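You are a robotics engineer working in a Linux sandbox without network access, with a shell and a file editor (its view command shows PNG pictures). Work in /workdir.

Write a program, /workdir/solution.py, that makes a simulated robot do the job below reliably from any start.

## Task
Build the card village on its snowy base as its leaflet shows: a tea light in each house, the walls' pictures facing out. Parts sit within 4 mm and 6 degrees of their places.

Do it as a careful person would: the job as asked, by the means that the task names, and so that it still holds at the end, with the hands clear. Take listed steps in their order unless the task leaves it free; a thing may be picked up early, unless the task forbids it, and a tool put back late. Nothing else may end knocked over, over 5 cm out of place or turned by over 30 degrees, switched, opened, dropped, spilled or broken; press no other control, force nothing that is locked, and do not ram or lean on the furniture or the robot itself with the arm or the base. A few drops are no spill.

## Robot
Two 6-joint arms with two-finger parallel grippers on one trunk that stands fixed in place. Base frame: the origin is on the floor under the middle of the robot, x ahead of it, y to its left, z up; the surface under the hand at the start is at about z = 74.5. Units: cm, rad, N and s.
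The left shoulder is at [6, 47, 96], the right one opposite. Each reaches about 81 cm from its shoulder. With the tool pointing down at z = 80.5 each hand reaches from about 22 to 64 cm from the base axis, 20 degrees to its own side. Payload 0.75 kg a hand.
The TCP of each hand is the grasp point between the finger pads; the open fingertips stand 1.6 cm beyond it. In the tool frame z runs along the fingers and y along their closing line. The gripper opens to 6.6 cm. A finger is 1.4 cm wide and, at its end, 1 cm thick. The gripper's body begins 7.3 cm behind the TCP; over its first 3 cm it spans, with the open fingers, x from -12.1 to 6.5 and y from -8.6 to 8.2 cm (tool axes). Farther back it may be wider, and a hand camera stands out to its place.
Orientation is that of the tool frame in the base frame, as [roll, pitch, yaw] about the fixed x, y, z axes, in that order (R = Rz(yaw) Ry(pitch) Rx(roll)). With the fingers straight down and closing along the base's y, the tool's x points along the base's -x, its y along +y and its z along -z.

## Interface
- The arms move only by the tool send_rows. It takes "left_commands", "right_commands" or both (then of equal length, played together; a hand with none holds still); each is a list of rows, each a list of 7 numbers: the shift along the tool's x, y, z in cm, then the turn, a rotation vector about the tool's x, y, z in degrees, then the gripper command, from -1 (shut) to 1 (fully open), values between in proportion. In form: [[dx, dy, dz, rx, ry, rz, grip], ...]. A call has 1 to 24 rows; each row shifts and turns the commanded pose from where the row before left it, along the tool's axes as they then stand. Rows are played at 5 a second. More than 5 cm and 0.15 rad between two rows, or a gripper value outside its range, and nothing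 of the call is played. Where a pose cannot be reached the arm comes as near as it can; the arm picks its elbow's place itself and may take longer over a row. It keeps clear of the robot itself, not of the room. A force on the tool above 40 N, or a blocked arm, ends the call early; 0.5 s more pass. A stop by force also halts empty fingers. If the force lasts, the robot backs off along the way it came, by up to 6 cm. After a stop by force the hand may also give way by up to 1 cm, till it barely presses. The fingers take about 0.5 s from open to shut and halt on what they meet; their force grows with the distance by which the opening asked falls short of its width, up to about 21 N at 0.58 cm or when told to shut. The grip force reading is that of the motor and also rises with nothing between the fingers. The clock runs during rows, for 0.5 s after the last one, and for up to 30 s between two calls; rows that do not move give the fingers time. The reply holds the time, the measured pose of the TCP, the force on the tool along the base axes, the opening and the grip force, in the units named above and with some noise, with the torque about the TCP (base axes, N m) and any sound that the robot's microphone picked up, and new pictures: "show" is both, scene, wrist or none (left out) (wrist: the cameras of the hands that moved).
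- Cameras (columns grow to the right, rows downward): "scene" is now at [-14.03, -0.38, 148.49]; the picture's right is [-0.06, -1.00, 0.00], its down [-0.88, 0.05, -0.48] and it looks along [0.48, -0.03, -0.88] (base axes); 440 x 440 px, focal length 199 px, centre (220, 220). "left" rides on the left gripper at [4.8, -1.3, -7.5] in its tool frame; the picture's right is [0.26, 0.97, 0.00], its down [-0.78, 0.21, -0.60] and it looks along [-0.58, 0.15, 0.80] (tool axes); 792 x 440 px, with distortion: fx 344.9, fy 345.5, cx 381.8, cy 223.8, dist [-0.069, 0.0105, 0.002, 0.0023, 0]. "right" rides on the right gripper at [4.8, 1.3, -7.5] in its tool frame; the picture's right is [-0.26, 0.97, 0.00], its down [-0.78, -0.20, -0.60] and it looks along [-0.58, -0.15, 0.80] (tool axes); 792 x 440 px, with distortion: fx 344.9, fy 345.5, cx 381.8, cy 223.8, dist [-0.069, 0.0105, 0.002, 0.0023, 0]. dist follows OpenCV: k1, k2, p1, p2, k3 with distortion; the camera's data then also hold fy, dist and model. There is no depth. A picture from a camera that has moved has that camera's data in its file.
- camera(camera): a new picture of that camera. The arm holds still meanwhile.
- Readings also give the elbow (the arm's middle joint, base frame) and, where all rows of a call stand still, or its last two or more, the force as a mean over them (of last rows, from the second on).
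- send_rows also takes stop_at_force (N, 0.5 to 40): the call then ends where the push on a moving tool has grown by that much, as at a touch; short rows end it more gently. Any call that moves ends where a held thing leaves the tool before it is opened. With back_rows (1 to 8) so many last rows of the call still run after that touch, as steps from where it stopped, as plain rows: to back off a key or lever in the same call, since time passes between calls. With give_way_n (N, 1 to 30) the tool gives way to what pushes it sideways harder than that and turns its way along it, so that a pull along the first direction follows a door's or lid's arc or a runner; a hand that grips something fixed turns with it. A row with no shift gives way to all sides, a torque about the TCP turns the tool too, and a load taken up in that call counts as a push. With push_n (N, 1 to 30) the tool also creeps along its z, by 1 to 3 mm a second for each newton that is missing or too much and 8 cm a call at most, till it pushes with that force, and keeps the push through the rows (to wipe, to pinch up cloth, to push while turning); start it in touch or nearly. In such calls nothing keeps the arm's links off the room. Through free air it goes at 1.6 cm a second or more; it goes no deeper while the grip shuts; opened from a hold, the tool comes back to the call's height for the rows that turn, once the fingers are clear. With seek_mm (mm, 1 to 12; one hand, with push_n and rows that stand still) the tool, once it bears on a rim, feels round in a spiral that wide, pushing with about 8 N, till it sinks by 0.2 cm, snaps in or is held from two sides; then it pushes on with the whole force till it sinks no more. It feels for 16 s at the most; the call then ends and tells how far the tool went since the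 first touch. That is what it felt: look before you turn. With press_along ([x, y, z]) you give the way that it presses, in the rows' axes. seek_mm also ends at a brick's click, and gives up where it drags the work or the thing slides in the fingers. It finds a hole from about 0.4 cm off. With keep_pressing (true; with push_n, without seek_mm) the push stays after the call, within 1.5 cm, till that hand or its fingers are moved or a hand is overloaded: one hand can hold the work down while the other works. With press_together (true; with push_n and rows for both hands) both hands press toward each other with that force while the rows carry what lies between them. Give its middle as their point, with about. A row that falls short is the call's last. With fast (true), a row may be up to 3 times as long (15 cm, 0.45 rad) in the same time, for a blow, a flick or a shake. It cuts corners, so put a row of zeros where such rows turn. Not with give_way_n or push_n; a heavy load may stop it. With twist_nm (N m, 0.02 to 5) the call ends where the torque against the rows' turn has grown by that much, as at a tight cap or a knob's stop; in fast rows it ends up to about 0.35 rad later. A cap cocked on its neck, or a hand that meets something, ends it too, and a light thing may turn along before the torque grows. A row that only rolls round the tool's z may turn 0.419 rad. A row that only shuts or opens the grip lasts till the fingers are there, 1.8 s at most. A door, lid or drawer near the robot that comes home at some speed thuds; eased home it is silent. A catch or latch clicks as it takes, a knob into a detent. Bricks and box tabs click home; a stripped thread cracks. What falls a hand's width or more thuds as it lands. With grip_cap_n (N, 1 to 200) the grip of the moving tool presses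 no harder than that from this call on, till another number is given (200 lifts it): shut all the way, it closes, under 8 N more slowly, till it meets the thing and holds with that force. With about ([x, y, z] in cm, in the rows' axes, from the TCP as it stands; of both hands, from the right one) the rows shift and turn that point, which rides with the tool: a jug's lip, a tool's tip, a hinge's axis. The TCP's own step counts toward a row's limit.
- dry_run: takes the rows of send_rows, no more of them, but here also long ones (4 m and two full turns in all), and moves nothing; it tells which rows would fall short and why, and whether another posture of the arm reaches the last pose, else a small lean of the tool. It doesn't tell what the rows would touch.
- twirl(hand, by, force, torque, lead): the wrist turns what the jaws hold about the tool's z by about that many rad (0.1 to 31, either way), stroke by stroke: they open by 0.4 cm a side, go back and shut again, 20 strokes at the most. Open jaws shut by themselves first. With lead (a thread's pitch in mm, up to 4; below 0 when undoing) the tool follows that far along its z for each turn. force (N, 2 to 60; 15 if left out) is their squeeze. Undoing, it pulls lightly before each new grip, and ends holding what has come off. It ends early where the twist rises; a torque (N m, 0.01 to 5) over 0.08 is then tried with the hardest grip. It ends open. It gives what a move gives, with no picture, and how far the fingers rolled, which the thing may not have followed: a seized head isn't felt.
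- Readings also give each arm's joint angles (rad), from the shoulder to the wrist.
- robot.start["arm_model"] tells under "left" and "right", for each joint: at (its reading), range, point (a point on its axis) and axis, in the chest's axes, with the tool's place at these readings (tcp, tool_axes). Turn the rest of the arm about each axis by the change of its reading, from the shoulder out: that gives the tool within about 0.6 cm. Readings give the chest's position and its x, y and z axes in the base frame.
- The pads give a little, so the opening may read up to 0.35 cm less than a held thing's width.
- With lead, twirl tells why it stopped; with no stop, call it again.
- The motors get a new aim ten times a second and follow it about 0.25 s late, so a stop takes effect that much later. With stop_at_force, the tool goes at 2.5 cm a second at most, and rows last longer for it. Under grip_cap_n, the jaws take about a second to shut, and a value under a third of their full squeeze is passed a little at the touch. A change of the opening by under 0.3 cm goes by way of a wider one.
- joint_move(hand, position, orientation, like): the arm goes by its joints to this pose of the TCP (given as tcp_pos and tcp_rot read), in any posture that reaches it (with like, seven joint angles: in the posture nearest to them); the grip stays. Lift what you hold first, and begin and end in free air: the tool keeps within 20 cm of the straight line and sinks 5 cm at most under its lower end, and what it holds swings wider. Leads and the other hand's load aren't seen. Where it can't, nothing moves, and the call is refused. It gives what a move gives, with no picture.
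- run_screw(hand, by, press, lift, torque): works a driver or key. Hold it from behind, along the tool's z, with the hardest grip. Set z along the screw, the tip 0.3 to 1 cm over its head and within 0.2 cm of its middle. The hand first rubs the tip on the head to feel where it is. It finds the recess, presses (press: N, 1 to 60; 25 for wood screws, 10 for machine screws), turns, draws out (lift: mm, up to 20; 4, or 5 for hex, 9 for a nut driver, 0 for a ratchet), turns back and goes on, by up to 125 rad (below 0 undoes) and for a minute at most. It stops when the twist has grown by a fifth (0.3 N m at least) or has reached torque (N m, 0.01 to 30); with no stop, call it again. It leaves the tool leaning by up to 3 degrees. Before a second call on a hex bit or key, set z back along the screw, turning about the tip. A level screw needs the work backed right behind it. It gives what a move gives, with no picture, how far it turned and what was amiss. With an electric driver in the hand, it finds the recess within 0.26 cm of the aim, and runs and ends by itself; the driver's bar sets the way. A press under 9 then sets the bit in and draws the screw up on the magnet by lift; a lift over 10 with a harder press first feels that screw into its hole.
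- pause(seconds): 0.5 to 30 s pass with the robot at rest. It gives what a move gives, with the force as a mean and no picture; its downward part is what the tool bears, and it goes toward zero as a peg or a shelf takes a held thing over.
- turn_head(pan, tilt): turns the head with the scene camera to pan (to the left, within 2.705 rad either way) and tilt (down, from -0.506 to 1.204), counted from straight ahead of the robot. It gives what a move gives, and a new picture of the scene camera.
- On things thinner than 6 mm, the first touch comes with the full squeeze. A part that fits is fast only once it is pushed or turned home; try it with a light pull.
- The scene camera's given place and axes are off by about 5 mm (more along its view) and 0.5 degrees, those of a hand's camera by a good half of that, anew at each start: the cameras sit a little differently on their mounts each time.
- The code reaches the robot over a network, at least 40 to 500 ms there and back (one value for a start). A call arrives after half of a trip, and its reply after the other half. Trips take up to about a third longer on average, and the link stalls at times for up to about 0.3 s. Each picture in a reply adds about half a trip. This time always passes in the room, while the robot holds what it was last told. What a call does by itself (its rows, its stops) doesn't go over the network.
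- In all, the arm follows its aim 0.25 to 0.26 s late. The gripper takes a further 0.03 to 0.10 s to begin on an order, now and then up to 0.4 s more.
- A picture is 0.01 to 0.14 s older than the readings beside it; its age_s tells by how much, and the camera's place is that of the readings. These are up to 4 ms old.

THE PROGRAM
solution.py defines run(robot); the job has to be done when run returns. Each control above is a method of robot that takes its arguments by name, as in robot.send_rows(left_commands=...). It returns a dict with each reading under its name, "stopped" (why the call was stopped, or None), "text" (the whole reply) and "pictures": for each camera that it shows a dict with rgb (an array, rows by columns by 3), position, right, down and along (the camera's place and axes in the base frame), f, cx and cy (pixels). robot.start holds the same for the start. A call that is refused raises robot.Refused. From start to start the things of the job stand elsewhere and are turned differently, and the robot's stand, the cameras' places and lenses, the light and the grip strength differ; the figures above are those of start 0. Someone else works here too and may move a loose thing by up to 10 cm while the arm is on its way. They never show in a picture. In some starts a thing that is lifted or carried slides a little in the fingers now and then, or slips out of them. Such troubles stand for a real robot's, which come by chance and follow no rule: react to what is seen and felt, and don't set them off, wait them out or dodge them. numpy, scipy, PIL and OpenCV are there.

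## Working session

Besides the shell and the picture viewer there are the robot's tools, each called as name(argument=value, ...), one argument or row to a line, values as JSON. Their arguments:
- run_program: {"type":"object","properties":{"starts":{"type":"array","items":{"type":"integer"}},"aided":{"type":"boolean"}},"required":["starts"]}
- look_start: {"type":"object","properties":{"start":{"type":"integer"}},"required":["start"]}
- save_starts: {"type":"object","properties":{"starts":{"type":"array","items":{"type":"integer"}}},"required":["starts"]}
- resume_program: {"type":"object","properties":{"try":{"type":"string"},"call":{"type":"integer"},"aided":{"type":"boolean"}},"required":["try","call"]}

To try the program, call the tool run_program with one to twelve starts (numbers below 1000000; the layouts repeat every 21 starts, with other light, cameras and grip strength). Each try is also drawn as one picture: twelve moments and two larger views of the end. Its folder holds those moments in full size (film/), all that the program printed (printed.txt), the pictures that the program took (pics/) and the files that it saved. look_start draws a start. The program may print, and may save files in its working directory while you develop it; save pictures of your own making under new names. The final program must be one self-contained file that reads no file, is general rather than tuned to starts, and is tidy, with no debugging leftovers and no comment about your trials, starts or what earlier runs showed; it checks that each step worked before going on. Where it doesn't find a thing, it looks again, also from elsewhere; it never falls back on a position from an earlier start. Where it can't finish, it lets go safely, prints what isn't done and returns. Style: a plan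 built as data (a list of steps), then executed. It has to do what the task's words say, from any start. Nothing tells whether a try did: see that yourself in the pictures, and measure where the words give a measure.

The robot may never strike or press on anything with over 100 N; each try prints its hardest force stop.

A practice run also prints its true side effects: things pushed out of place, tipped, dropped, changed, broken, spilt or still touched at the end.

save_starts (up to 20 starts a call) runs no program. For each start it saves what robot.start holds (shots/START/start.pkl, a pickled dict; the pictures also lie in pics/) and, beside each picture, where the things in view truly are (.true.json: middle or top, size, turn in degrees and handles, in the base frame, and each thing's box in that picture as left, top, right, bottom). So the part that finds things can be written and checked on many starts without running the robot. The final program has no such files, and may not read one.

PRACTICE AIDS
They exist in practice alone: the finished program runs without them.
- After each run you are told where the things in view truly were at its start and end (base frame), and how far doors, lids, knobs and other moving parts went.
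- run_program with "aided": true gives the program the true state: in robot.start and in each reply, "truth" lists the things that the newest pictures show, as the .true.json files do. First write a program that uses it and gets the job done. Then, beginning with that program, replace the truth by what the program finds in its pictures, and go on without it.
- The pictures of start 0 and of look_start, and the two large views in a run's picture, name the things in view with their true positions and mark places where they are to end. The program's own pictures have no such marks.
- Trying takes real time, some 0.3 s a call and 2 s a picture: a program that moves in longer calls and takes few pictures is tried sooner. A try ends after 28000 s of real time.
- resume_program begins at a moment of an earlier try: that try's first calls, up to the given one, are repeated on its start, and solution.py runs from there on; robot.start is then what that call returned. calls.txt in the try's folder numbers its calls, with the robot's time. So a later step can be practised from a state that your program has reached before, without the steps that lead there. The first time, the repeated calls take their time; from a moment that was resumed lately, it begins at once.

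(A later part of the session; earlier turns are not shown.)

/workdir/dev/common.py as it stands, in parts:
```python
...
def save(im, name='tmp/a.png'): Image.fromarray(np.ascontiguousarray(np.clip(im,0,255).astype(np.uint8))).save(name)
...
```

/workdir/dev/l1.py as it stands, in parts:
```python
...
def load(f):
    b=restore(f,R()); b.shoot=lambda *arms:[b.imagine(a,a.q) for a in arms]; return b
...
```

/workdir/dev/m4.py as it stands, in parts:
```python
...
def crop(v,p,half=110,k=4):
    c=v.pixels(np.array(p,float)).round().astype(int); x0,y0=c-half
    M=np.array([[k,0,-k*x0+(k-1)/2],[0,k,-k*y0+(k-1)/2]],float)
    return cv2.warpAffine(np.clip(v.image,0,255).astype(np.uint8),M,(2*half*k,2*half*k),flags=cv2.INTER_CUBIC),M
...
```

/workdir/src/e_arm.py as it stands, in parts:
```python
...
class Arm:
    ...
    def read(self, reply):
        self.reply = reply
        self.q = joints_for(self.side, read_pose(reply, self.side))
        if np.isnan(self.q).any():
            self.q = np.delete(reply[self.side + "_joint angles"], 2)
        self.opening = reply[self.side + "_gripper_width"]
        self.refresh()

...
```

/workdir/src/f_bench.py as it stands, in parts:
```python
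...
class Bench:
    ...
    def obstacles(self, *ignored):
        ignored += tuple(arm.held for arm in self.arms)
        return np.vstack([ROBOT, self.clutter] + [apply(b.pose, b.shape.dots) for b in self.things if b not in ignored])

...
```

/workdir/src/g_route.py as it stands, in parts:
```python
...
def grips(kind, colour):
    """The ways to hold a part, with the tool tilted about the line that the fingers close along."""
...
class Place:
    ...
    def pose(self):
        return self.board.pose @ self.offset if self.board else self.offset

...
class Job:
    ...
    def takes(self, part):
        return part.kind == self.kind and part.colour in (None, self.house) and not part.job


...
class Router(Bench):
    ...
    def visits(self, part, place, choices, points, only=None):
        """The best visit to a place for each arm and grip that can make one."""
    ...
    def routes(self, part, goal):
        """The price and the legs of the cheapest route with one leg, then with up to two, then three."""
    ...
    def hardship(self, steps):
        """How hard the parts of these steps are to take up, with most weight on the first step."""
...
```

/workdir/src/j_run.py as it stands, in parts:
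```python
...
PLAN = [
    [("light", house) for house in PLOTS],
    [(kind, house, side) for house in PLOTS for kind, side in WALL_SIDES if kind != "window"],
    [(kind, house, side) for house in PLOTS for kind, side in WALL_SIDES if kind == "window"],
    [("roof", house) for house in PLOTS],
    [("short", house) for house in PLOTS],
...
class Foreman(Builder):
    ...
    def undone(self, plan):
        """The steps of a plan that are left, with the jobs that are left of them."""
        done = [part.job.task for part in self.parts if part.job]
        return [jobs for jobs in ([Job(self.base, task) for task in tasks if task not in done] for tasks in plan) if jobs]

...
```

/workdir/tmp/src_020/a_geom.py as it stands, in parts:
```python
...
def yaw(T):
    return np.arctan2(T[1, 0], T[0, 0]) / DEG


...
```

```bash
cd /workdir && cat dev/harness.py dev/aid.py dev/e17.py dev/l1.py dev/end.py dev/sum.py dev/sh.py; ls runs | tail -20
```

```text
import pickle, time, os, io, resource, traceback
from PIL import Image
np.set_printoptions(suppress=True, precision=2, linewidth=200)
def overlay(edges, k=2):
    im = cv2.resize(np.clip(edges.view.image,0,255).astype(np.uint8), None, fx=k, fy=k, interpolation=cv2.INTER_CUBIC)
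    e, _, pts = edges.errors(); px = edges.view.pixels(pts)
    for p, w, x in zip(px, edges.weight, e):
        c = (0,255,0) if w > 0 and abs(x) < 1 else (255,255,0) if w > 0 else (255,0,255)
        cv2.circle(im, tuple(int(round(v*16)) for v in (p+0.5)*k-0.5), 16, c, -1, cv2.LINE_AA, 4)
    return im[::-1, ::-1] if edges.view.size[0] > 500 else im
CLOCK=dict(pic=0,move=0,t0=time.time()); MOVES=[]; LOG=[None]
def say(*w):
    if LOG[0] is None: LOG[0]=open('notes.txt','w')
    print(*w,file=LOG[0],flush=True)
class Spy:
    def __init__(s, robot, n=0): s.r, s.n, s.start, s.Refused, s.log, s.last = robot, n, robot.start, robot.Refused, [], robot.start
    def __getattr__(s, name):
        if name.startswith('__'): raise AttributeError(name)
        f = getattr(s.r, name)
        def g(**kw):
            t=time.time(); out = f(**kw); CLOCK['pic' if out.get('pictures') else 'move']+=time.time()-t; s.n += 1; s.last = out
            s.log.append((s.n, name, kw, {k: v for k, v in out.items() if k not in ('pictures', 'text')}))
            for l in out['text'].split('\n'):
                if not l.startswith(('left_', 'right_', 'clock', 'chest', 'head pan')) and 'joints allow' not in l and l.strip() and name != 'camera' and name != 'turn_head': say('   !', s.n, l[:200])
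            return out
        return g
def fmt(w):
    if isinstance(w, (tuple, list, np.ndarray)):
        if len(w) and isinstance(w[0], (tuple, list)): return ' '.join(map(fmt,w))
        try: return '[' + ' '.join(str(x) if isinstance(x,(int,np.integer)) else f'{float(x):.2f}' for x in w) + ']'
        except Exception: return str(w)
    return f'{w:.2f}' if isinstance(w, (float, np.floating)) else str(w)
def note(self, *words, sets=None):
    say(self.robot.n, *map(fmt, words))
    for i, e in enumerate(sets or []):
        Image.fromarray(np.ascontiguousarray(overlay(e))).save(f'o{self.robot.n:04d}_{i}.jpg', quality=85)
Bench.note = note
_play=Arm.play
def play(self, aims, **o):
    q,a=self.q,self.aim
    try: _play(self, aims, **o)
    finally: MOVES.append((self.robot.n,self.side,q,a,np.array(aims),self.q,self.lead.copy()))
Arm.play=play
PNG={}
class P(pickle.Pickler):
    def persistent_id(s, o):
        if isinstance(o, Spy): return 'robot'
        if isinstance(o, Shape): return 'shape'
        if isinstance(o, np.ndarray) and o.ndim==3 and o.size>300000:
            if o.dtype!=np.uint8: return 'shape'
            if id(o) not in PNG:
                if len(PNG)>40: PNG.pop(next(iter(PNG)))
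                PNG[id(o)]=o,cv2.imencode('.png',o,[cv2.IMWRITE_PNG_COMPRESSION,1])[1].tobytes()
            return PNG[id(o)][1]
        if isinstance(o, type) and globals().get(o.__name__) is o and o.__module__ != 'builtins' and not hasattr(collections,o.__name__): return o.__name__
def keep(b, name=None):
    with open(name or f'state{b.robot.n:04d}.pkl', 'wb') as f: P(f).dump(b)
def restore(path, robot):
    class U(pickle.Unpickler):
        def persistent_load(s, pid):
            if isinstance(pid,bytes): return cv2.imdecode(np.frombuffer(pid,np.uint8),1)
            return robot if pid == 'robot' else None if pid=='shape' else globals()[pid]
    b=U(open(path, 'rb')).load()
    if b.base: b.base.shape=base_shape()
    if b.rack: b.rack.shape=rack_shape()
    for p in b.parts: p.shape=part_shape(p.kind,p.colour)
    for a in b.arms: a.forearm.shape=forearm_shape(); a.refresh()
    for v in getattr(b,'views',[])+getattr(b,'latest',[]):
        v.__dict__.pop('image',None)
        for x in v.arms: x.shape=forearm_shape() if 'forearm' in x.name else hand_shape(x.name.split()[0],6.6)
    return b
_shoot=Bench.shoot
def shoot(self,*arms):
    views=_shoot(self,*arms); self.shot=arms; v,l,r=self.views,getattr(self,'latest',[]),getattr(self,'relief',None); self.views=self.latest=[]; self.relief=None
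    keep(self,f'look{self.robot.n:04d}.pkl'); self.views,self.latest,self.relief=v,l,r; return views
Bench.shoot=shoot
def dump(b):
    print('calls',b.robot.n,'real',round(time.time()-CLOCK['t0']),'pic',round(CLOCK['pic']),'move',round(CLOCK['move']),'cpu',round(time.process_time()),'MB',resource.getrusage(0).ru_maxrss//1024)
    pickle.dump(b.robot.log, open('log.pkl', 'wb')); pickle.dump(MOVES,open('moves.pkl','wb'))

def from_truth(b, truth, leaf=17):
    t=[t for t in truth if t['name']=='village base'][0]
    b.base=Body('base',shift(*t['centre'][:2],TABLE+BOARD)@turn(Z,t['yaw']),base_shape()); 
    g={t['size'][2]:np.array(t['centre'][:2]) for t in truth if t['name']=='gable wall'}
    d={t['size'][2]:np.array(t['centre'][:2]) for t in truth if t['name']=='door wall'}
    v=g[11.0]-d[11.0]; R=shift(*g[9.0],TABLE+BOARD)@turn(Z,np.degrees(np.arctan2(v[1],v[0])))@shift(3.15,-3.1)
    b.rack=Body('rack',R,rack_shape()); 
    b.parts=[Part(*x) for x in rack_places(b.rack)]
    for t in truth:
        if t['name'] in('snowy roof','battery tea light'):
            b.parts.append(Part('roof' if 'roof' in t['name'] else 'light',None,on_table(shift(*t['centre'][:2])@turn(Z,t['yaw']))))
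    b.clutter=apply(R,[(u,leaf+h*0.35,h-1.4) for u in range(-26,22) for h in range(0,26)]+[(u,v,4) for u in range(-50,-32) for v in range(-22,5)])
LEAF=[17.5,18,17,17,14,16,21,15,16,11,20,12,15,11,12,12,19,18,19,14,15]

_run=run; _init=Foreman.__init__; B=[]
def _i(self,*a): _init(self,*a); B.append(self)
Foreman.__init__=_i
_deliver=Builder.deliver
def deliver(self,*a): _deliver(self,*a); self.views=[]; keep(self)
Builder.deliver=deliver
_survey=Surveyor.survey
def survey(self): _survey(self); keep(self,'survey.pkl')
Surveyor.survey=survey
_recover=Foreman.recover
def recover(self): say(traceback.format_exc()); keep(self,f'trouble{self.robot.n:04d}.pkl'); _recover(self)
Foreman.recover=recover
def run(robot):
    robot=Spy(robot)
    try: _run(robot)
    except Exception as e:
        say(traceback.format_exc()); print(repr(e)); keep(B[0],'crash.pkl')
    finally: dump(B[0])
exec(open('dev/common.py').read()); exec(open('dev/harness.py').read())
class R: n=0
Bench.note=lambda *a,**k: None
def load(f):
    b=restore(f,R()); b.shoot=lambda *arms:[b.imagine(a,a.q) for a in arms]; return b
def label(b,p):
    o=p.place.offset; h='r' if o[0,3]<0 else 'b'
    return h+p.kind[0]+('' if p.kind!='window' else 'i' if abs(o[0,3])<4 else 'o')
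if __name__=='__main__':
  run=sys.argv[1]
  for f in sorted(glob.glob(f'runs/{run}/look*.pkl')):
    n=int(f[-8:-4])
    if not int(sys.argv[2])<=n<=int(sys.argv[3]): continue
    b=load(f); b.look(*b.shot); out=[]
    for p in b.riders(b.base)[1:]:
        if not p.place.slot: continue
        res=[]
        for lean in (-5.7,0,5.7):
            p.pose=p.place.pose@turn(X,lean)
            sets,_=fit(b.latest,[p],b.things,[Tie(p,p.pose,(0.08,0.04,0.03,0.6,0.2,0.3))],(3,1.5))
            w=sum((e.weight*(abs(e.errors()[0])<1)).sum() for e in sets)
            res.append((w,between(p.place.pose,p.pose)[3]/DEG))
        p.pose=p.place.pose
        k=int(np.argmax([r[0] for r in res])); s=sorted(r[0] for r in res)
        if s[2]>8: out.append(f"{label(b,p)}:{'-0+'[k]}{abs(res[k][1]):.1f}({s[2]:.0f}/{s[1]:.0f})")
    print(n,''.join(a.side[0] for a in b.shot),*out,flush=True)
# end.py: paste "truly, at the end" lines on stdin
import sys,re,numpy as np
exec(open('dev/common.py').read())
for line in sys.stdin:
    if 'middle' not in line: continue
    T=[(n.strip(),np.array(eval(c)),float(a)) for n,c,a in re.findall(r'([a-z \-]+) middle (\[[^\]]*\]), turned (-?[\d.]+)',line)]
    _,c,a=[t for t in T if t[0].endswith('village base')][0]; B=shift(*c[:2],TABLE+BOARD)@turn(Z,a); out=[]
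    for n,c,t in T:
        p=apply(inverse(B),c); k=n.split()[0]; h='red' if p[0]<0 else 'blue'; x,y=PLOTS[h]
        want={'door':(x,y-2.95),'gable':(x,y+2.95),'window':(x+2.95*np.sign(p[0]-x),y),'snowy':(x,y),'battery':(x,y),'short':LAWNS[h],'tall':LAWNS[h]}.get(k)
        if want: out.append(f"{h[0]}{k[:4]}({p[0]-want[0]:.2f},{p[1]-want[1]:.2f},z{p[2]:.1f})")
    print(line[:3],*out)
import sys,re
for run in sys.argv[1:]:
    print('==',run); cur=''
    for l in open(f'runs/{run}/notes.txt'):
        w=l.split(); 
        if len(w)<2: continue
        nums=re.findall(r'\[([^\]]*)\]',l)
        if w[1]=='LEG': print(cur); cur=f"{w[0]} {' '.join(l.split('[')[0].split()[2:])}:"
        elif w[1]=='before': cur+=' b'+nums[0].replace(' ','/')
        elif w[1]=='load': cur+=' L'+'+'.join(n.replace(' ','/') for n in nums)
        elif w[1] in('plunged',): v=nums[0].split(); cur+=f' p({v[0]},{v[1]},{v[2]})'
        elif w[1]=='wriggled': cur+=' W'
        elif w[1]=='in': cur+=' in'+nums[0].split()[2]
        elif w[1]=='placed': cur+=' => '+nums[0].replace(' ','/')+' '+nums[1]
        elif w[0]=='!' or 'Error' in l or w[1] in ('TROUBLE','towed','found','TOW','doubted','resight'): cur+='\n     '+l.strip()[:170]+'\n   '
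    print(cur)
import sys, numpy as np
from PIL import Image
# sh.py cols scale crop(x0,y0,x1,y1 or -) files...
cols, scale, crop, files = int(sys.argv[1]), float(sys.argv[2]), sys.argv[3], sys.argv[4:]
ims=[]
for f in files:
    im=Image.open(f).convert('RGB')
    if f.endswith(('left.png','right.png')): im=im.rotate(180).resize((1584,880),Image.LANCZOS)
    if crop!='-': im=im.crop(tuple(map(int,crop.split(','))))
    ims.append(im.resize((int(im.size[0]*scale),int(im.size[1]*scale)),Image.LANCZOS))
w,h=max(i.size[0] for i in ims),max(i.size[1] for i in ims)
W=Image.new('RGB',(cols*w,((len(ims)+cols-1)//cols)*h))
for i,im in enumerate(ims): W.paste(im,((i%cols)*w,(i//cols)*h))
W.save('/workdir/tmp/b.png')
019_start11
019_start14
019_start36
019_start56
020_start0
020_start1
020_start10
020_start12
020_start16
020_start17
020_start2
020_start3
021_start10
021_start13
021_start19
021_start21
021_start22
021_start23
021_start24
021_start4
```

```bash
cd /workdir && ls runs/021_start22 | grep -v -E '^(look|o0|state)' ; ls runs/021_start22/film; cat dev/common.py; python dev/sum.py 021_start22 | cut -c1-330; head -60 tmp/l1.txt
```

```text
calls.txt
film
film.png
log.pkl
moves.pkl
notes.txt
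pics
printed.txt
solution.py
survey.pkl
trouble0452.pkl
trouble0563.pkl
00_0s.png
01_65s.png
02_116s.png
03_201s.png
04_336s.png
05_528s.png
06_729s.png
07_1005s.png
08_1243s.png
09_1533s.png
10_1795s.png
11_2100s.png
import sys, pickle, glob, json, time
from PIL import Image
for _f in sorted(glob.glob('/workdir/src/[a-z]_*.py')): exec(compile(open(_f).read(), _f, 'exec'))
np.set_printoptions(suppress=True, precision=3, linewidth=220)
def rd(r, side):
    T = shift(*r[side+'_tcp_pos']); T[:3,:3] = Rotation.from_euler('xyz', r[side+'_tcp_rot']).as_matrix(); return T
def save(im, name='tmp/a.png'): Image.fromarray(np.ascontiguousarray(np.clip(im,0,255).astype(np.uint8))).save(name)
def overlay(edges, k=2):
    im = cv2.resize(np.clip(edges.view.image,0,255).astype(np.uint8), None, fx=k, fy=k, interpolation=cv2.INTER_CUBIC)
    e, _, pts = edges.errors(); px = edges.view.pixels(pts)
    for p, w, x in zip(px, edges.weight, e):
        c = (0,255,0) if w > 0 and abs(x) < 1 else (255,255,0) if w > 0 else (255,0,255)
        cv2.circle(im, tuple(int(round(v*16)) for v in (p+0.5)*k-0.5), 16, c, -1, cv2.LINE_AA, 4)
    return im
== 021_start22

     73 TOW red door left [-1.49 -3.60 -0.00 -0.00 0.00 -5.00]
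    b25/26
     93 found rack [0.09 0.14 0.00 0.00 0.00 -1.27]
   
     93 towed [-0.09 0.79 0.00 0.00 -0.00 -0.85]
   
93 light left: b48/48 L40/48+22/42 p(0.14,0.16,0.04) L34/48+28/43 in0.04 => 89/96 0.06 0.05 0.04 -1.85 0.01 0.00
116 light right: b43/48 L35/46+21/31 p(-0.06,-0.05,0.08) L32/45+30/31 in0.11 => 79/96 0.02 -0.02 0.05 1.16 -0.00 0.00
144 blue door left: b38/40 L14/15+163/174 p(-0.03,-0.02,0.48) L13/14+134/165 in0.05 => 202/237 0.03 -0.00 -0.05 1.72 -0.04 0.02
168 red door left: b27/27 L23/24+86/140 p(-0.14,-0.03,0.58) L23/24+87/122 in0.04 => 126/166 -0.00 0.02 -0.06 0.22 -0.06 0.04
198 red gable left: b38/42 L25/25+67/90 p(0.09,0.06,0.14) L25/26+51/73 in-0.02 => 123/168 -0.04 -0.01 -0.02 -0.15 -0.05 -0.12
223 blue gable right: b36/40 L8/14+105/151 p(-0.21,0.28,0.80) L9/14+102/153 p(-0.02,-0.01,0.48) L9/15+92/140 in-0.02 => 137/208 -0.13 0.01 -0.04 0.09 -0.02 0.02
264 blue gable right: b31/52 L24/44+134/147 p(-0.08,0.03,0.22) L32/45+105/134 in-0.03 => 167/207 -0.03 -0.02 -0.02 3.26 -0.01 -0.05
287 blue window left: b33/34 L24/29+161/186 L20/25+101/171 p(0.01,-0.06,0.08) L16/19+90/162 in-0.06 => 163/253 -0.01 -0.01 -0.04 -0.03 0.00 -0.10
321 blue window left: b40/48 L20/21+169/198 p(0.06,-0.07,0.66) L20/21+146/178 in0.00 => 192/253 -0.06 -0.01 -0.01 3.59 -0.10 0.07
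348 blue window left: b2/42 L26/33+181/190 L17/26+159/172 p(-0.07,0.08,-0.04) L19/26+129/157 in-0.04 => 176/218 -0.00 -0.01 -0.05 0.00 -0.01 0.20
379 red window left: b24/24 L11/13+122/137 L9/11+46/90 p(0.17,-0.04,0.63) W L12/13+29/42 in0.06 => 89/109 0.06 0.01 -0.06 0.18 0.02 0.25
412 red window right: b24/24 L15/15+130/136 p(0.39,0.00,-0.00) L15/15+115/120 in-0.03 => 172/176 0.28 0.00 -0.03 0.15 0.16 0.22
439 red window left: b42/43
     452 TROUBLE the fingers do not get round the red window
   
452 red window left: b24/24 L9/9+105/130 p(-0.06,-0.18,0.74) L9/9+109/128 p(-0.04,-0.06,0.66) L8/9+90/113 in-0.09 => 139/176 -0.04 0.00 -0.07 0.21 -0.04 0.01
487 red window left: b24/24 L13/18+54/74 L15/18+62/73 p(-0.08,0.06,0.66) L11/16+47/57 in0.09 => 79/110 -0.03 0.01 0.02 0.02 -0.00 -0.24
515 roof left: b115/121 L72/100+81/95 p(-0.15,-0.26,0.04) L79/102+39/98 in-0.12 => 101/215 -0.07 -0.03 -0.07 2.76 0.19 0.03
     536 resight roof 101 215 177 [0.04 -0.22 0.05 -2.97 -0.43 -0.14]
   
536 roof right: b116/122 L59/92+71/98 p(0.01,-0.26,-0.23) L64/92+70/98 in-0.19 => 56/224 -0.02 -0.00 0.01 -0.71 -0.01 -0.01
     563 resight roof 56 224 136 [0.01 -0.49 -0.50 -6.75 -0.27 0.63]
   
     563 TROUBLE the roof sits askew
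   
563 roof right: b68/105 L85/101+63/98 p(0.02,-0.11,0.02) L76/100+72/101 in-0.01 => 182/233 -0.02 -0.04 -0.04 0.27 -0.17 -0.08
585 short left: b24/30 L21/28+51/87 p(0.04,0.09,0.82) L24/28+41/73 in0.09 => 88/145 -0.01 0.01 0.01 0.06 0.01 -0.02
610 short right: b23/30 L24/28+70/88 p(-0.06,0.04,0.50) L20/28+58/75 in0.04 => 115/145 0.01 -0.01 0.02 0.03 -0.02 -0.06
634 tall right: b36/42 L21/37+96/134 p(-0.28,-0.10,5.41) L22/37+54/101 in-0.02 => 105/170 0.04 0.01 -0.00 -0.63 0.07 -0.04
657 tall left: b39/48 L26/37+87/134 p(0.26,-0.19,5.79)
     685 resight tall 74 162 104.20 [0.00 0.00 0.00 0.00 0.00 0.00]
    L24/37+50/125 in-0.10 => 104/203 0.07 -0.02 -0.01 0.26 0.07 0.09 => 98/151 0.03 -0.01 0.02 0.54 0.01 -0.01 => 100/206 0.04 -0.00 -0.01 -0.43 0.12 0.00
     700 resight tall 100 206 138.00 [0.00 0.00 0.00 0.00 0.00 0.00]
    => 68/107 -0.14 -0.02 0.02 0.02 -0.00 -0.10 => 98/102 0.13 -0.01 -0.04 0.09 0.13 -0.04
151 l
160 lr
164 lr
168 lr bd:00.4(79/40)
175 l bd:00.2(10/3)
187 lr bd:01.0(75/32)
194 lr bd:00.4(80/32)
198 lr rd:00.3(114/34) bd:00.3(92/36)
204 l
214 lr rd:00.1(35/12) bd:00.2(22/7)
219 lr rd:00.3(26/11) bd:00.2(22/7)
223 lr rd:00.1(36/12) bd:00.1(30/6) rg:00.1(123/18)
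232 r bd:00.1(19/14)
251 rl rd:00.2(63/37) bd:00.1(69/32)
256 rl rd:00.3(60/37) bd:00.0(63/31)
260 rl rd:00.3(64/36) bd:00.0(73/36)
264 rl rd:00.3(59/36) bd:00.2(73/38) bg:00.1(78/18)
270 r bg:00.2(21/6)
279 rl rd:00.1(46/22) bd:00.0(36/7) rg:00.2(87/24)
283 rl rd:00.1(42/21) bd:00.0(31/6) rg:00.3(86/24)
287 rl rd:00.2(48/24) bd:00.0(38/7) rg:00.2(87/23) bg:+4.8(49/12)
295 l rd:00.1(8/3) rg:00.0(77/2)
305 lr rd:00.2(76/45) bd:00.3(96/37) rg:00.2(15/4) bg:+5.4(38/27)
312 lr rd:00.2(82/43) bd:+6.9(73/16) rg:00.2(15/4) bg:+5.6(18/14)
317 lr rd:00.5(75/38) bd:00.2(82/27) rg:00.2(35/4) bg:+5.4(58/13)
321 lr bwi:00.0(90/12) rd:00.0(90/43) bd:00.1(96/32) rg:00.2(20/5) bg:+5.5(71/17)
328 l bg:+5.4(37/0)
338 lr bwi:00.2(34/22) rd:00.1(26/4) bd:00.0(28/1) rg:00.1(107/19) bg:+5.4(50/10)
344 lr bwi:00.1(27/22) rd:00.1(29/5) bd:00.0(9/1) rg:00.3(110/17) bg:+5.7(16/6)
348 lr bwi:00.1(29/25) rd:00.0(25/5) bd:00.1(15/1) rg:00.2(105/21) bg:+5.6(17/9)
354 l
365 lr bwi:00.1(10/5) bd:00.0(30/10) rg:00.1(10/3) bg:+5.6(32/9)
372 lr bwi:00.4(12/1) rd:00.1(26/5) bd:+5.7(28/12) rg:00.2(23/5) bg:+5.6(15/15)
375 lr rd:00.1(14/4) bd:+5.6(68/18) rg:00.1(11/5) bg:00.0(10/9)
379 lr bwi:00.3(20/7) rd:00.1(83/7) bd:+5.5(79/20) rg:00.2(24/9) bwo:00.0(148/58) bg:+5.5(27/15)
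385 l
397 lr bwi:00.3(76/22) rd:00.0(48/10) bd:+5.5(45/28) rg:00.1(38/10) bwo:00.4(88/37) bg:+5.5(23/12)
403 lr bwi:00.3(59/14) rd:+5.4(41/9) bd:+5.3(41/21) rg:00.1(15/2) bwo:00.4(86/34) bg:+5.5(21/9)
408 lr bwi:00.3(55/19) rd:+5.4(31/2) bd:+5.4(36/22) bwo:00.4(88/33) bg:+5.5(15/8)
412 lr rwi:00.2(79/17) bwi:00.2(69/17) rd:+5.5(47/13) bd:+5.5(27/22) rg:+5.4(19/10) bwo:00.0(97/32) bg:+5.5(19/10)
418 r
429 rl rwi:00.1(75/12) bwi:00.1(75/28) rd:+5.5(18/3) bd:+5.6(10/6) rg:+5.7(60/11) bg:+5.5(32/12)
435 rl rwi:00.0(68/12) bwi:00.2(75/36) rd:+5.5(13/4) bd:+5.6(10/8) rg:+5.7(50/10) bg:+5.4(36/14)
439 rl rwi:00.0(80/11) bwi:00.2(80/32) rd:+5.5(18/4) bd:+5.6(17/7) rg:+5.7(47/11) bg:+5.4(52/12)
446 l bwi:00.2(64/6) bg:+5.3(43/4)
456 l bwi:00.2(14/1) bwo:00.1(10/1) bg:+5.5(56/4)
468 lr
474 lr
483 lr
487 lr
494 l
501 lr rwi:00.2(50/12) bwi:00.3(44/27) rd:+5.6(33/6) bd:+5.7(13/5) rg:+5.4(56/13) bwo:00.3(59/16) bg:+5.3(37/21)
506 lr rwi:00.1(46/11) bwi:00.2(82/32) rd:+5.6(24/4) bd:+5.7(16/7) rg:+5.4(62/5) bwo:00.2(58/15) bg:+5.3(37/17)
511 lr rwi:00.6(38/8) bwi:00.2(57/16) rd:+5.6(19/4) bd:+5.7(13/6) rg:+5.3(98/7) bwo:00.2(56/16) bg:+5.2(39/16)
515 lr rwi:00.0(51/9) bwi:00.4(113/33) rd:+5.6(38/12) rwo:00.0(61/15) bd:+5.7(23/11) rg:+5.3(56/9) bwo:00.0(68/15) bg:+5.3(45/17)
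521 l
528 lr rwi:00.6(51/10) bwi:00.2(66/9) rd:+5.6(87/32) bd:+5.5(44/6) rg:+5.8(11/3) bwo:00.1(14/0) bg:+5.5(39/11)
532 lr rwi:00.2(20/13) bwi:00.3(92/9) rd:+6.0(51/24) bd:+5.4(43/9) bwo:00.0(10/2) bg:+5.7(23/13)
536 lr rwi:00.2(21/12) bwi:00.3(73/5) rd:+6.0(45/20) bd:+5.2(43/8) bwo:00.2(12/3) bg:+5.6(39/11)
543 r bwo:00.3(40/29) bg:+5.7(9/8)
```

View /workdir/start0/pics/000_scene.png

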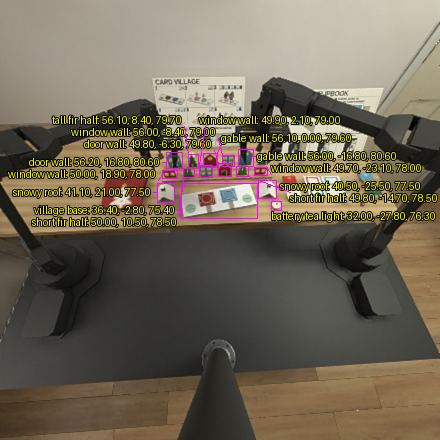

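```bash
cd /workdir && cat runs/021_start22/printed.txt | cut -c1-1500; ls runs/021_start22/pics | tail -8; python dev/sh.py 2 0.55 - runs/021_start22/o0515_0.jpg runs/021_start22/o0515_1.jpg runs/021_start22/o0412_1.jpg runs/021_start22/o0585_1.jpg
```

```text
Setback: the fingers do not get round the red window
Setback: the roof sits askew
The village is built.
calls 712 real 2893 pic 344 move 1990 cpu 348 MB 292
756_left.json
756_left.png
762_right.json
762_right.png
767_left.json
767_left.png
772_right.json
772_right.png
```

View /workdir/tmp/b.png

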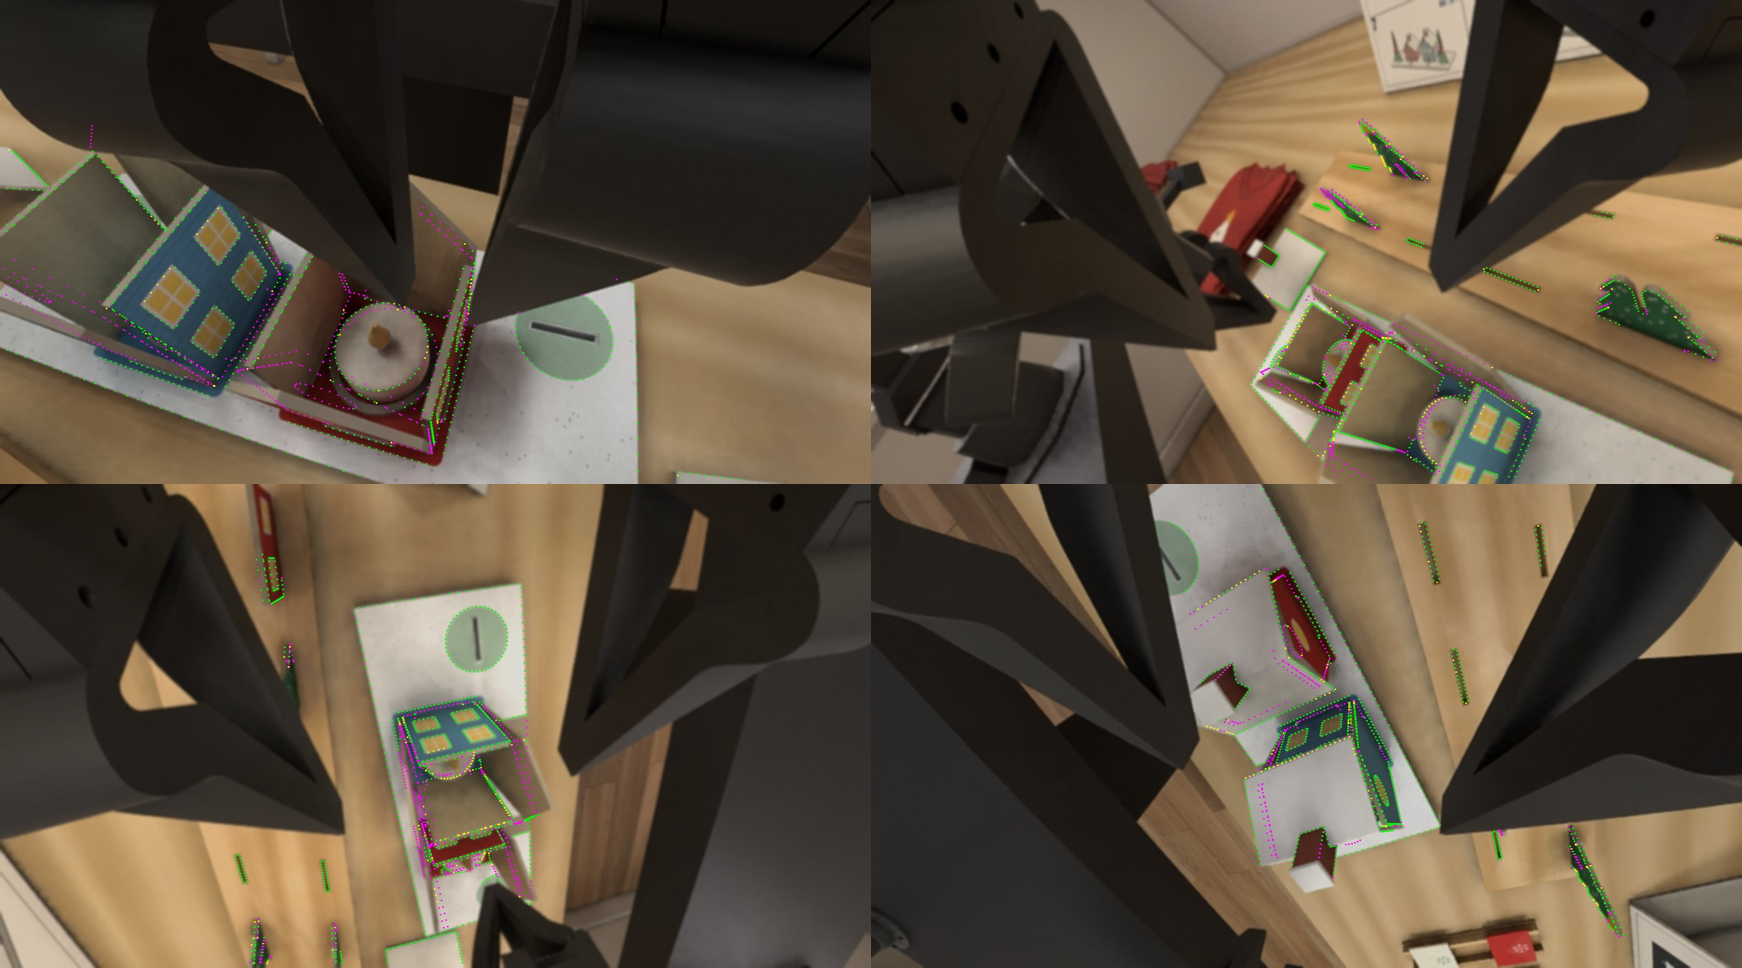

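```bash
cd /workdir && for s in 24 4 13 23 21 10 19; do echo "== $s"; grep -E "TROUBLE|TOW|towed|doubted|found|schedule" runs/021_start$s/notes.txt | cut -c1-170 | uniq | awk '{k=$0; sub(/^[0-9]+ /,"",k); if (k!=p) print; p=k}' | head -30; done; echo; for s in 22 4 13; do echo $s; grep -E "LEG|hover" runs/021_start$s/notes.txt | awk '/LEG/{s=($0~/left/)?"l":"r"; n=$3" "$4} /hover/{sub(/.*hold/,""); print s, n, $0}' | grep -v -E "light|roof" | sort | awk '{printf "%s:%s ", $1, $5} END {print ""}'; done
```

```text
== 24
72 schedule ['light:1.5', 'light:1.5']
76 doubted roof 0 40
76 TROUBLE the roof is not where it was
    raise Trouble(f"the {self.doubted[0].name} is not where it was")
82 found roof [-0.30 -6.60 -0.00 0.00 -0.00 -0.36]
82 schedule ['light:1.5', 'light:1.5']
137 schedule None
137 TOW red window left [2.91 0.43 0.01 -0.00 -0.01 -0.24]
167 found rack [-0.01 -0.65 0.00 -0.00 -0.03 -1.72]
167 towed [-2.01 0.50 0.00 -0.00 -0.03 -0.79]
167 schedule None
167 TOW red door right [2.02 -0.47 -0.00 0.00 0.03 0.79]
186 found rack [-0.17 0.08 -0.00 0.00 0.00 -0.16]
186 towed [-1.06 -0.14 -0.00 0.00 0.00 -0.19]
186 schedule None
186 TOW red window left [1.06 0.15 0.00 -0.00 -0.00 0.19]
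221 found rack [-0.03 -0.45 -0.02 -0.01 0.00 -1.09]
221 towed [-0.87 0.18 -0.02 -0.01 0.00 -0.75]
221 schedule None
221 TOW red door right [0.87 -0.17 0.02 0.01 -0.00 0.75]
254 found rack [-0.14 0.06 -0.00 -0.00 0.00 -0.55]
254 towed [-0.48 -0.07 -0.00 -0.00 0.00 -0.51]
254 schedule None
254 TROUBLE no hand can bring the next parts to their places
254 schedule None
254 TOW red door right [0.48 0.08 0.00 0.00 -0.00 0.51]
288 found rack [0.03 0.06 -0.01 -0.00 -0.01 -0.57]
288 towed [-0.32 -0.06 -0.01 -0.00 -0.01 -0.51]
288 schedule None
288 TROUBLE no hand can bring the next parts to their places
== 4
82 schedule ['light:1.5', 'light:1.5']
134 schedule ['blue door:1.5', 'blue gable:1.5', 'red door:2.2', 'red gable:3.5']
323 schedule None
323 TOW blue window left [1.32 -2.42 0.01 -0.00 -0.00 0.11]
350 found rack [-0.08 0.03 -0.03 -0.01 0.00 -0.06]
350 towed [-1.34 1.92 -0.03 -0.01 0.00 1.04]
350 schedule None
350 TOW short right [1.31 -1.94 0.03 0.01 -0.00 -1.04]
385 found rack [-0.41 0.16 -0.01 -0.00 -0.04 -0.20]
385 towed [-0.75 0.79 -0.01 -0.01 -0.04 -0.34]
385 schedule ['red window:1.7', 'red window:5.6', 'blue window:2.8', 'blue window:3.5']
414 TROUBLE no hand can take the red window to its place
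414 schedule ['blue window:2.9', 'blue window:3.5', 'red window:4.2']
497 doubted rack 49 428
497 TROUBLE the rack is not where it was
522 TROUBLE the rack is not to be found
    raise Trouble(f"the {thing.name} is not to be found")
<run_path>.Trouble: the rack is not to be found
536 found rack [1.93 -1.17 -0.04 0.01 -0.01 -0.18]
536 schedule ['blue window:2.9', 'red window:4.1']
686 schedule ['roof:1.0', 'roof:1.0']
734 schedule ['short:1.0', 'short:1.0']
745 TROUBLE the fingers do not get round the short
745 schedule ['short:1.0', 'short:1.0']
797 schedule ['tall:1.5', 'tall:1.9']
== 13
75 schedule ['light:1.5', 'light:1.5']
120 schedule None
120 TOW red door right [3.07 -2.43 0.01 -0.00 -0.02 4.74]
144 found rack [-0.20 0.11 -0.01 -0.00 0.01 -0.85]
144 towed [-0.50 0.02 -0.01 -0.00 0.01 -0.95]
144 schedule ['red door:1.0', 'blue gable:1.0', 'blue door:1.3', 'red gable:2.4']
295 schedule ['blue window:2.0', 'blue window:2.4', 'red window:1.7', 'red window:3.6']
387 TROUBLE the blue window is not seen in the fingers
387 schedule ['blue window:2.4', 'red window:1.8', 'red window:3.5']
409 TROUBLE the blue window is not seen in the fingers
409 schedule ['blue window:2.6', 'red window:1.8', 'red window:3.5']
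583 schedule ['roof:1.0', 'roof:1.1']
613 TROUBLE the roof sits askew
613 schedule ['roof:1.0', 'roof:1.5']
637 TROUBLE the roof sits askew
637 schedule ['roof:1.0', 'roof:1.1']
693 schedule ['short:1.0', 'short:1.2']
749 schedule ['tall:1.5', 'tall:3.2']
== 23
77 schedule ['light:1.5', 'light:1.5']
130 schedule ['red door:1.0', 'blue gable:1.0', 'blue door:1.6', 'red gable:1.9']
256 schedule None
256 TOW blue window right [0.10 -2.35 0.01 0.00 0.01 0.10]
281 found rack [-0.16 0.13 -0.02 0.00 0.01 1.92]
281 towed [0.26 1.01 -0.02 0.00 0.01 1.71]
281 schedule ['blue window:2.0', 'blue window:2.0', 'red window:1.7', 'red window:4.3']
309 TROUBLE the blue window is not seen in the fingers
309 schedule ['blue window:1.8', 'blue window:1.9', 'red window:1.7', 'red window:4.2']
367 TROUBLE the blue window sits askew
367 schedule ['blue window:2.3', 'red window:1.7', 'red window:4.1']
507 schedule ['roof:1.3', 'roof:1.4']
557 TROUBLE the roof sits askew
557 schedule ['roof:1.0']
578 TROUBLE the roof sits askew
578 schedule ['roof:1.0']
601 TROUBLE the roof sits askew
601 schedule ['roof:1.2']
623 TROUBLE the roof sits askew
623 schedule ['roof:1.2']
650 TROUBLE the roof sits askew
650 schedule ['roof:1.6']
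681 TROUBLE the roof sits askew
681 schedule ['roof:1.6']
708 schedule ['short:1.0', 'short:1.3']
765 schedule ['tall:1.5', 'tall:2.3']
838 TROUBLE the roof sits askew
838 schedule ['roof:1.6']
855 TROUBLE the roof has slid in the fingers
855 schedule None
== 21
76 schedule None
76 TOW short left [-3.00 -1.20 0.00 0.00 -0.00 2.50]
99 found rack [0.22 -0.28 -0.02 0.01 -0.01 -1.31]
99 towed [0.71 -0.35 -0.02 0.00 -0.00 -1.13]
99 schedule ['light:1.5', 'light:3.9']
99 TOW red window right [-0.72 0.33 0.02 -0.00 0.00 1.13]
124 found rack [-0.02 -0.05 -0.02 0.00 -0.02 0.12]
124 towed [0.22 0.15 -0.02 -0.00 -0.01 0.01]
124 schedule ['light:1.5', 'light:3.5']
124 TOW blue window left [-0.22 -0.15 0.02 0.00 0.01 -0.01]
157 found rack [-0.03 0.02 -0.01 0.00 0.00 0.08]
157 towed [0.21 0.16 -0.01 -0.00 0.01 0.00]
157 schedule ['light:1.5', 'light:3.6']
157 TOW blue window left [-0.21 -0.16 0.01 0.00 -0.01 -0.00]
174 found rack [-0.08 -0.02 -0.00 0.00 -0.00 -0.01]
174 towed [0.11 0.15 0.00 -0.00 0.00 0.07]
174 schedule ['light:1.5', 'light:3.4']
231 schedule ['blue door:1.0', 'red door:1.0', 'blue gable:1.1', 'red gable:2.2']
370 schedule ['red window:1.4', 'red window:1.7', 'blue window:3.5', 'blue window:3.7']
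577 schedule ['roof:1.0', 'roof:1.0']
633 TROUBLE the roof sits askew
633 schedule ['roof:1.0']
659 TROUBLE the roof sits askew
659 schedule ['roof:1.5']
670 TROUBLE the fingers do not get round the roof
670 schedule ['roof:1.5']
694 schedule ['short:1.0', 'short:1.0']
746 schedule ['tall:1.5', 'tall:1.6']
== 10
74 schedule ['light:1.5', 'light:1.5']
121 schedule ['red door:1.0', 'blue gable:1.0', 'blue door:1.2', 'red gable:2.8']
121 TOW red door right [3.06 -2.39 0.00 -0.00 -0.01 4.98]
143 found rack [-0.21 0.08 -0.00 -0.00 0.00 -1.34]
143 towed [-0.53 0.13 -0.00 -0.00 0.01 -1.55]
143 schedule ['red door:1.0', 'blue gable:1.0', 'blue door:1.2', 'red gable:2.3']
283 schedule ['red window:1.7', 'red window:1.7', 'blue window:2.0', 'blue window:2.1']
422 schedule ['roof:1.0', 'roof:1.4']
477 schedule ['short:1.0', 'short:1.0']
539 schedule ['tall:1.5', 'tall:2.2']
602 TROUBLE the tall is not seen in the fingers
602 schedule ['tall:2.7']
609 TROUBLE the tall has slid in the fingers
609 schedule ['tall:3.2']
== 19
76 schedule ['light:1.5', 'light:1.5']
130 schedule None
130 TOW blue window left [-1.43 -2.48 0.01 -0.00 -0.00 2.53]
163 found rack [0.15 -0.14 -0.04 -0.01 -0.03 -1.31]
163 towed [0.14 0.20 -0.04 -0.01 -0.02 -1.26]
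163 schedule ['blue gable:1.0', 'blue door:1.0', 'red door:1.1', 'red gable:2.4']
314 schedule ['red window:1.8', 'red window:1.8', 'blue window:3.0', 'blue window:3.1']
544 schedule ['roof:1.0', 'roof:1.0']
600 schedule ['short:1.0', 'short:1.0']
666 schedule ['tall:1.5', 'tall:1.7']

22
l:0.01 l:0.02 l:0.02 l:0.01 l:0.01 l:0.03 l:0.02 l:0.01 l:0.01 l:0.01 l:0.01 r:0.02 r:-0.02 r:0.04 r:-0.00 r:-0.04 
4
l:0.00 l:0.01 l:0.01 l:0.01 l:0.02 l:0.02 l:0.02 l:0.04 r:-0.01 r:0.02 r:0.02 r:0.01 r:0.00 r:-0.01 r:0.02 r:0.03 r:0.02 r:0.01 
13
l:0.04 l:-0.01 l:0.04 l:0.01 l:0.05 r:0.02 r:-0.00 r:0.03 r:-0.01 r:-0.01 r:0.01 r:0.04 r:0.05 r:-0.00 r:0.00 r:-0.00 r:-0.01 
```

```bash
cd /workdir && cat > dev/g1.py <<'E'
import pickle,sys,numpy as np
np.set_printoptions(suppress=True,precision=2,linewidth=200)
for run in ('021_start22','021_start4','021_start13'):
    L=pickle.load(open(f'runs/{run}/log.pkl','rb')); prev={}; out=[]; cre=[]
    for n,name,kw,r in L:
        for s in ('left','right'):
            rows=kw.get(s+'_commands')
            if rows is not None:
                rows=np.array(rows); g=(rows[-1,6]+1)*3.3
                if s in prev and abs(rows[:,:6]).max()<1e-6:
                    d=np.linalg.norm(np.array(r[s+'_tcp_pos'])-prev[s][0])
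                    if abs(g-prev[s][1])>0.01 and g>0: out.append((round(g,1),round(r[s+'_gripper_width']-g,2),round(d,2),len(rows)))
                    elif len(rows)==1: cre.append(d)
                prev[s]=(np.array(r[s+'_tcp_pos']),g)
    print(run,[(float(a),float(b),float(c)) for a,b,c,_ in out[:40]]); print(np.percentile(cre,[50,75,90,100]))
E
python dev/g1.py
```

```text
021_start22 [(1.6, -0.05, 0.26), (1.6, -0.02, 0.1), (5.1, 0.0, 0.06), (5.1, 0.04, 0.02), (6.6, 0.01, 0.07), (5.1, 0.0, 0.09), (5.1, 0.0, 0.13), (6.6, -0.01, 0.06), (1.6, 0.03, 0.08), (1.6, 0.01, 0.02), (1.6, 0.0, 0.1), (1.6, 0.01, 0.04), (6.6, 0.0, 0.04), (1.6, -0.05, 0.2), (1.6, 0.0, 0.05), (1.6, 0.04, 0.23), (6.6, -0.02, 0.05), (1.6, 0.0, 0.22), (1.6, -0.02, 0.09), (1.6, 0.02, 0.16), (1.6, 0.0, 0.66), (1.6, -0.04, 0.02), (6.6, -0.02, 0.11), (1.6, -0.02, 0.03), (1.6, -0.02, 0.06), (6.6, -0.04, 0.04), (1.6, -0.03, 0.07), (1.6, -0.01, 0.04), (1.6, -0.04, 0.05), (3.0, -0.04, 0.38), (3.0, -0.01, 0.04), (6.6, -0.03, 0.14), (3.0, -0.01, 0.14), (3.0, 0.0, 0.27), (3.0, -0.03, 0.06), (6.6, -0.01, 0.04), (1.6, -0.03, 0.1), (1.6, 0.09, 0.1), (6.6, -0.06, 0.1), (1.6, -0.02, 0.1)]
[0.04 0.08 0.15 0.26]
021_start4 [(5.1, 0.0, 0.45), (5.1, 0.0, 0.09), (6.6, -0.02, 0.04), (5.1, 0.0, 0.09), (5.1, -0.01, 0.2), (6.6, -0.02, 0.14), (1.6, 0.0, 0.13), (1.6, -0.02, 0.31), (6.6, -0.02, 0.05), (1.6, -0.01, 0.11), (1.6, 0.0, 0.1), (1.6, 0.01, 0.04), (1.6, 0.02, 0.07), (6.6, 0.02, 0.15), (1.6, -0.02, 0.24), (1.6, 0.0, 0.02), (1.6, 0.01, 0.09), (1.6, -0.04, 0.26), (6.6, 0.0, 0.03), (1.6, 0.02, 0.3), (1.6, 0.05, 0.35), (6.6, -0.06, 0.11), (1.6, 0.04, 0.24), (1.6, -0.04, 0.05), (6.6, -0.01, 0.09), (1.6, -0.03, 0.13), (1.6, -0.01, 0.17), (1.6, -0.03, 0.05), (6.6, -0.03, 0.05), (1.6, -0.03, 0.14), (1.5, -0.02, 0.05), (1.6,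 0.01, 0.46), (1.6, -0.02, 0.14), (6.6, -0.01, 0.03), (1.6, -0.02, 0.08), (1.6, -0.03, 0.02), (6.6, -0.02, 0.13), (1.6, 0.06, 0.07), (1.6, -0.04, 0.01), (1.6, -0.04, 0.13)]
[0.03 0.09 0.17 0.36]
021_start13 [(5.1, 0.01, 0.25), (5.1, -0.01, 0.07), (5.1, 0.01, 0.13), (1.6, 0.01, 0.36), (1.6, 0.04, 0.46), (1.6, -0.02, 0.03), (1.6, 0.02, 0.07), (6.6, -0.02, 0.09), (1.6, 0.01, 0.06), (1.6, -0.01, 0.15), (6.6, 0.02, 0.07), (1.6, 0.02, 0.02), (1.6, 0.03, 0.06), (1.6, -0.01, 0.06), (1.6, -0.02, 0.07), (1.5, -0.02, 0.06), (1.6, -0.01, 0.59), (1.6, -0.02, 0.12), (1.6, -0.03, 0.03), (6.6, -0.01, 0.09), (1.6, 0.0, 0.06), (1.6, -0.01, 0.26), (1.6, -0.02, 0.13), (6.6, -0.02, 0.15), (3.0, 0.02, 0.03), (3.0, -0.02, 0.08), (3.0, -0.02, 0.09), (3.0, -0.04, 0.01), (6.6, -0.01, 0.06), (3.0, -0.04, 0.27), (3.0, -0.02, 0.07), (6.6, -0.02, 0.06), (1.6, -0.02, 0.04), (1.6, 0.02, 0.29), (6.6, -0.04, 0.07), (1.6, -0.04, 0.14), (1.6, 0.07, 0.07), (6.6, -0.03, 0.15), (1.6, -0.04, 0.1), (1.6, 0.03, 0.08)]
[0.04 0.09 0.17 0.4 ]
```

```bash
cd /workdir && ls runs/021_start24/*.pkl | grep -v look | head -8; cat > dev/r1.py <<'E'
exec(open('dev/l1.py').read().split("if __name__")[0])
b=load(sys.argv[1]); steps_=b.undone(PLAN)
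print('base',b.base.pose[:3,3],yaw(b.base.pose),'rack',b.rack.pose[:3,3],yaw(b.rack.pose),'home',b.rack_home[:3,3],yaw(b.rack_home))
for p in b.parts:
    if p.kind in('roof','light'): print(p.name,p.pose[:3,3],yaw(p.pose))
for job in steps_[0]:
    for p in b.parts:
        if job.takes(p):
            ch=grips(p.kind,p.colour); pts=b.obstacles(p)
            f=b.visits(p,p.place,ch,pts) if p.place else {}; l=b.visits(p,job.place,ch,pts)
            print(job.task,p.name,p.pose[:2,3],'first',collections.Counter(k[0].side for k in f),'last',collections.Counter(k[0].side for k in l),[round(x[0],1) for x in b.routes(p,job.place)])
print(b.hardship(steps_[:1]), len(b.mishaps))
E
python dev/r1.py runs/021_start24/trouble0288.pkl
```

```text
runs/021_start24/log.pkl
runs/021_start24/moves.pkl
runs/021_start24/state0106.pkl
runs/021_start24/state0137.pkl
runs/021_start24/survey.pkl
runs/021_start24/trouble0076.pkl
runs/021_start24/trouble0254.pkl
runs/021_start24/trouble0288.pkl
base [ 37.14 -12.82  75.9 ] -96.12105577753644 rack [ 56.83 -14.85  75.89] -98.79626909424489 home [ 56.85 -12.18  75.9 ] -98.28192697673836
light [38.85 -8.08 75.9 ] -96.1210557775365
light [ 37.81 -17.82  75.9 ] -81.12105575539174
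roof [ 42.64 -35.77  74.5 ] 89.85198751650559
roof [49.17 10.58 74.5 ] 90.61471693152458
('door', 'red', 0) red door [ 53.28 -17.49] first Counter({'right': 87}) last Counter({'right': 144, 'left': 103}) [1.0, 1.0, 1.0]
('gable', 'red', 180) red gable [ 60.37 -12.21] first Counter({'right': 19}) last Counter({'right': 123, 'left': 72}) [inf, np.float64(2.2), np.float64(2.2)]
('door', 'blue', 0) blue door [62.94  4.39] first Counter() last Counter({'right': 194, 'left': 56}) [inf, inf, inf]
('gable', 'blue', 180) blue gable [ 57.81 -28.81] first Counter({'right': 120}) last Counter({'right': 164, 'left': 12}) [1.0, 1.0, 1.0]
9.230193140113334 0
```

```bash
cd /workdir && python - <<'E'
from PIL import Image
im=Image.open('runs/021_start24/film.png'); print(im.size)
w,h=im.size
im.crop((0,h*55//100,w,h)).save('tmp/a.png')
E
```

```text
(1280, 1000)
```

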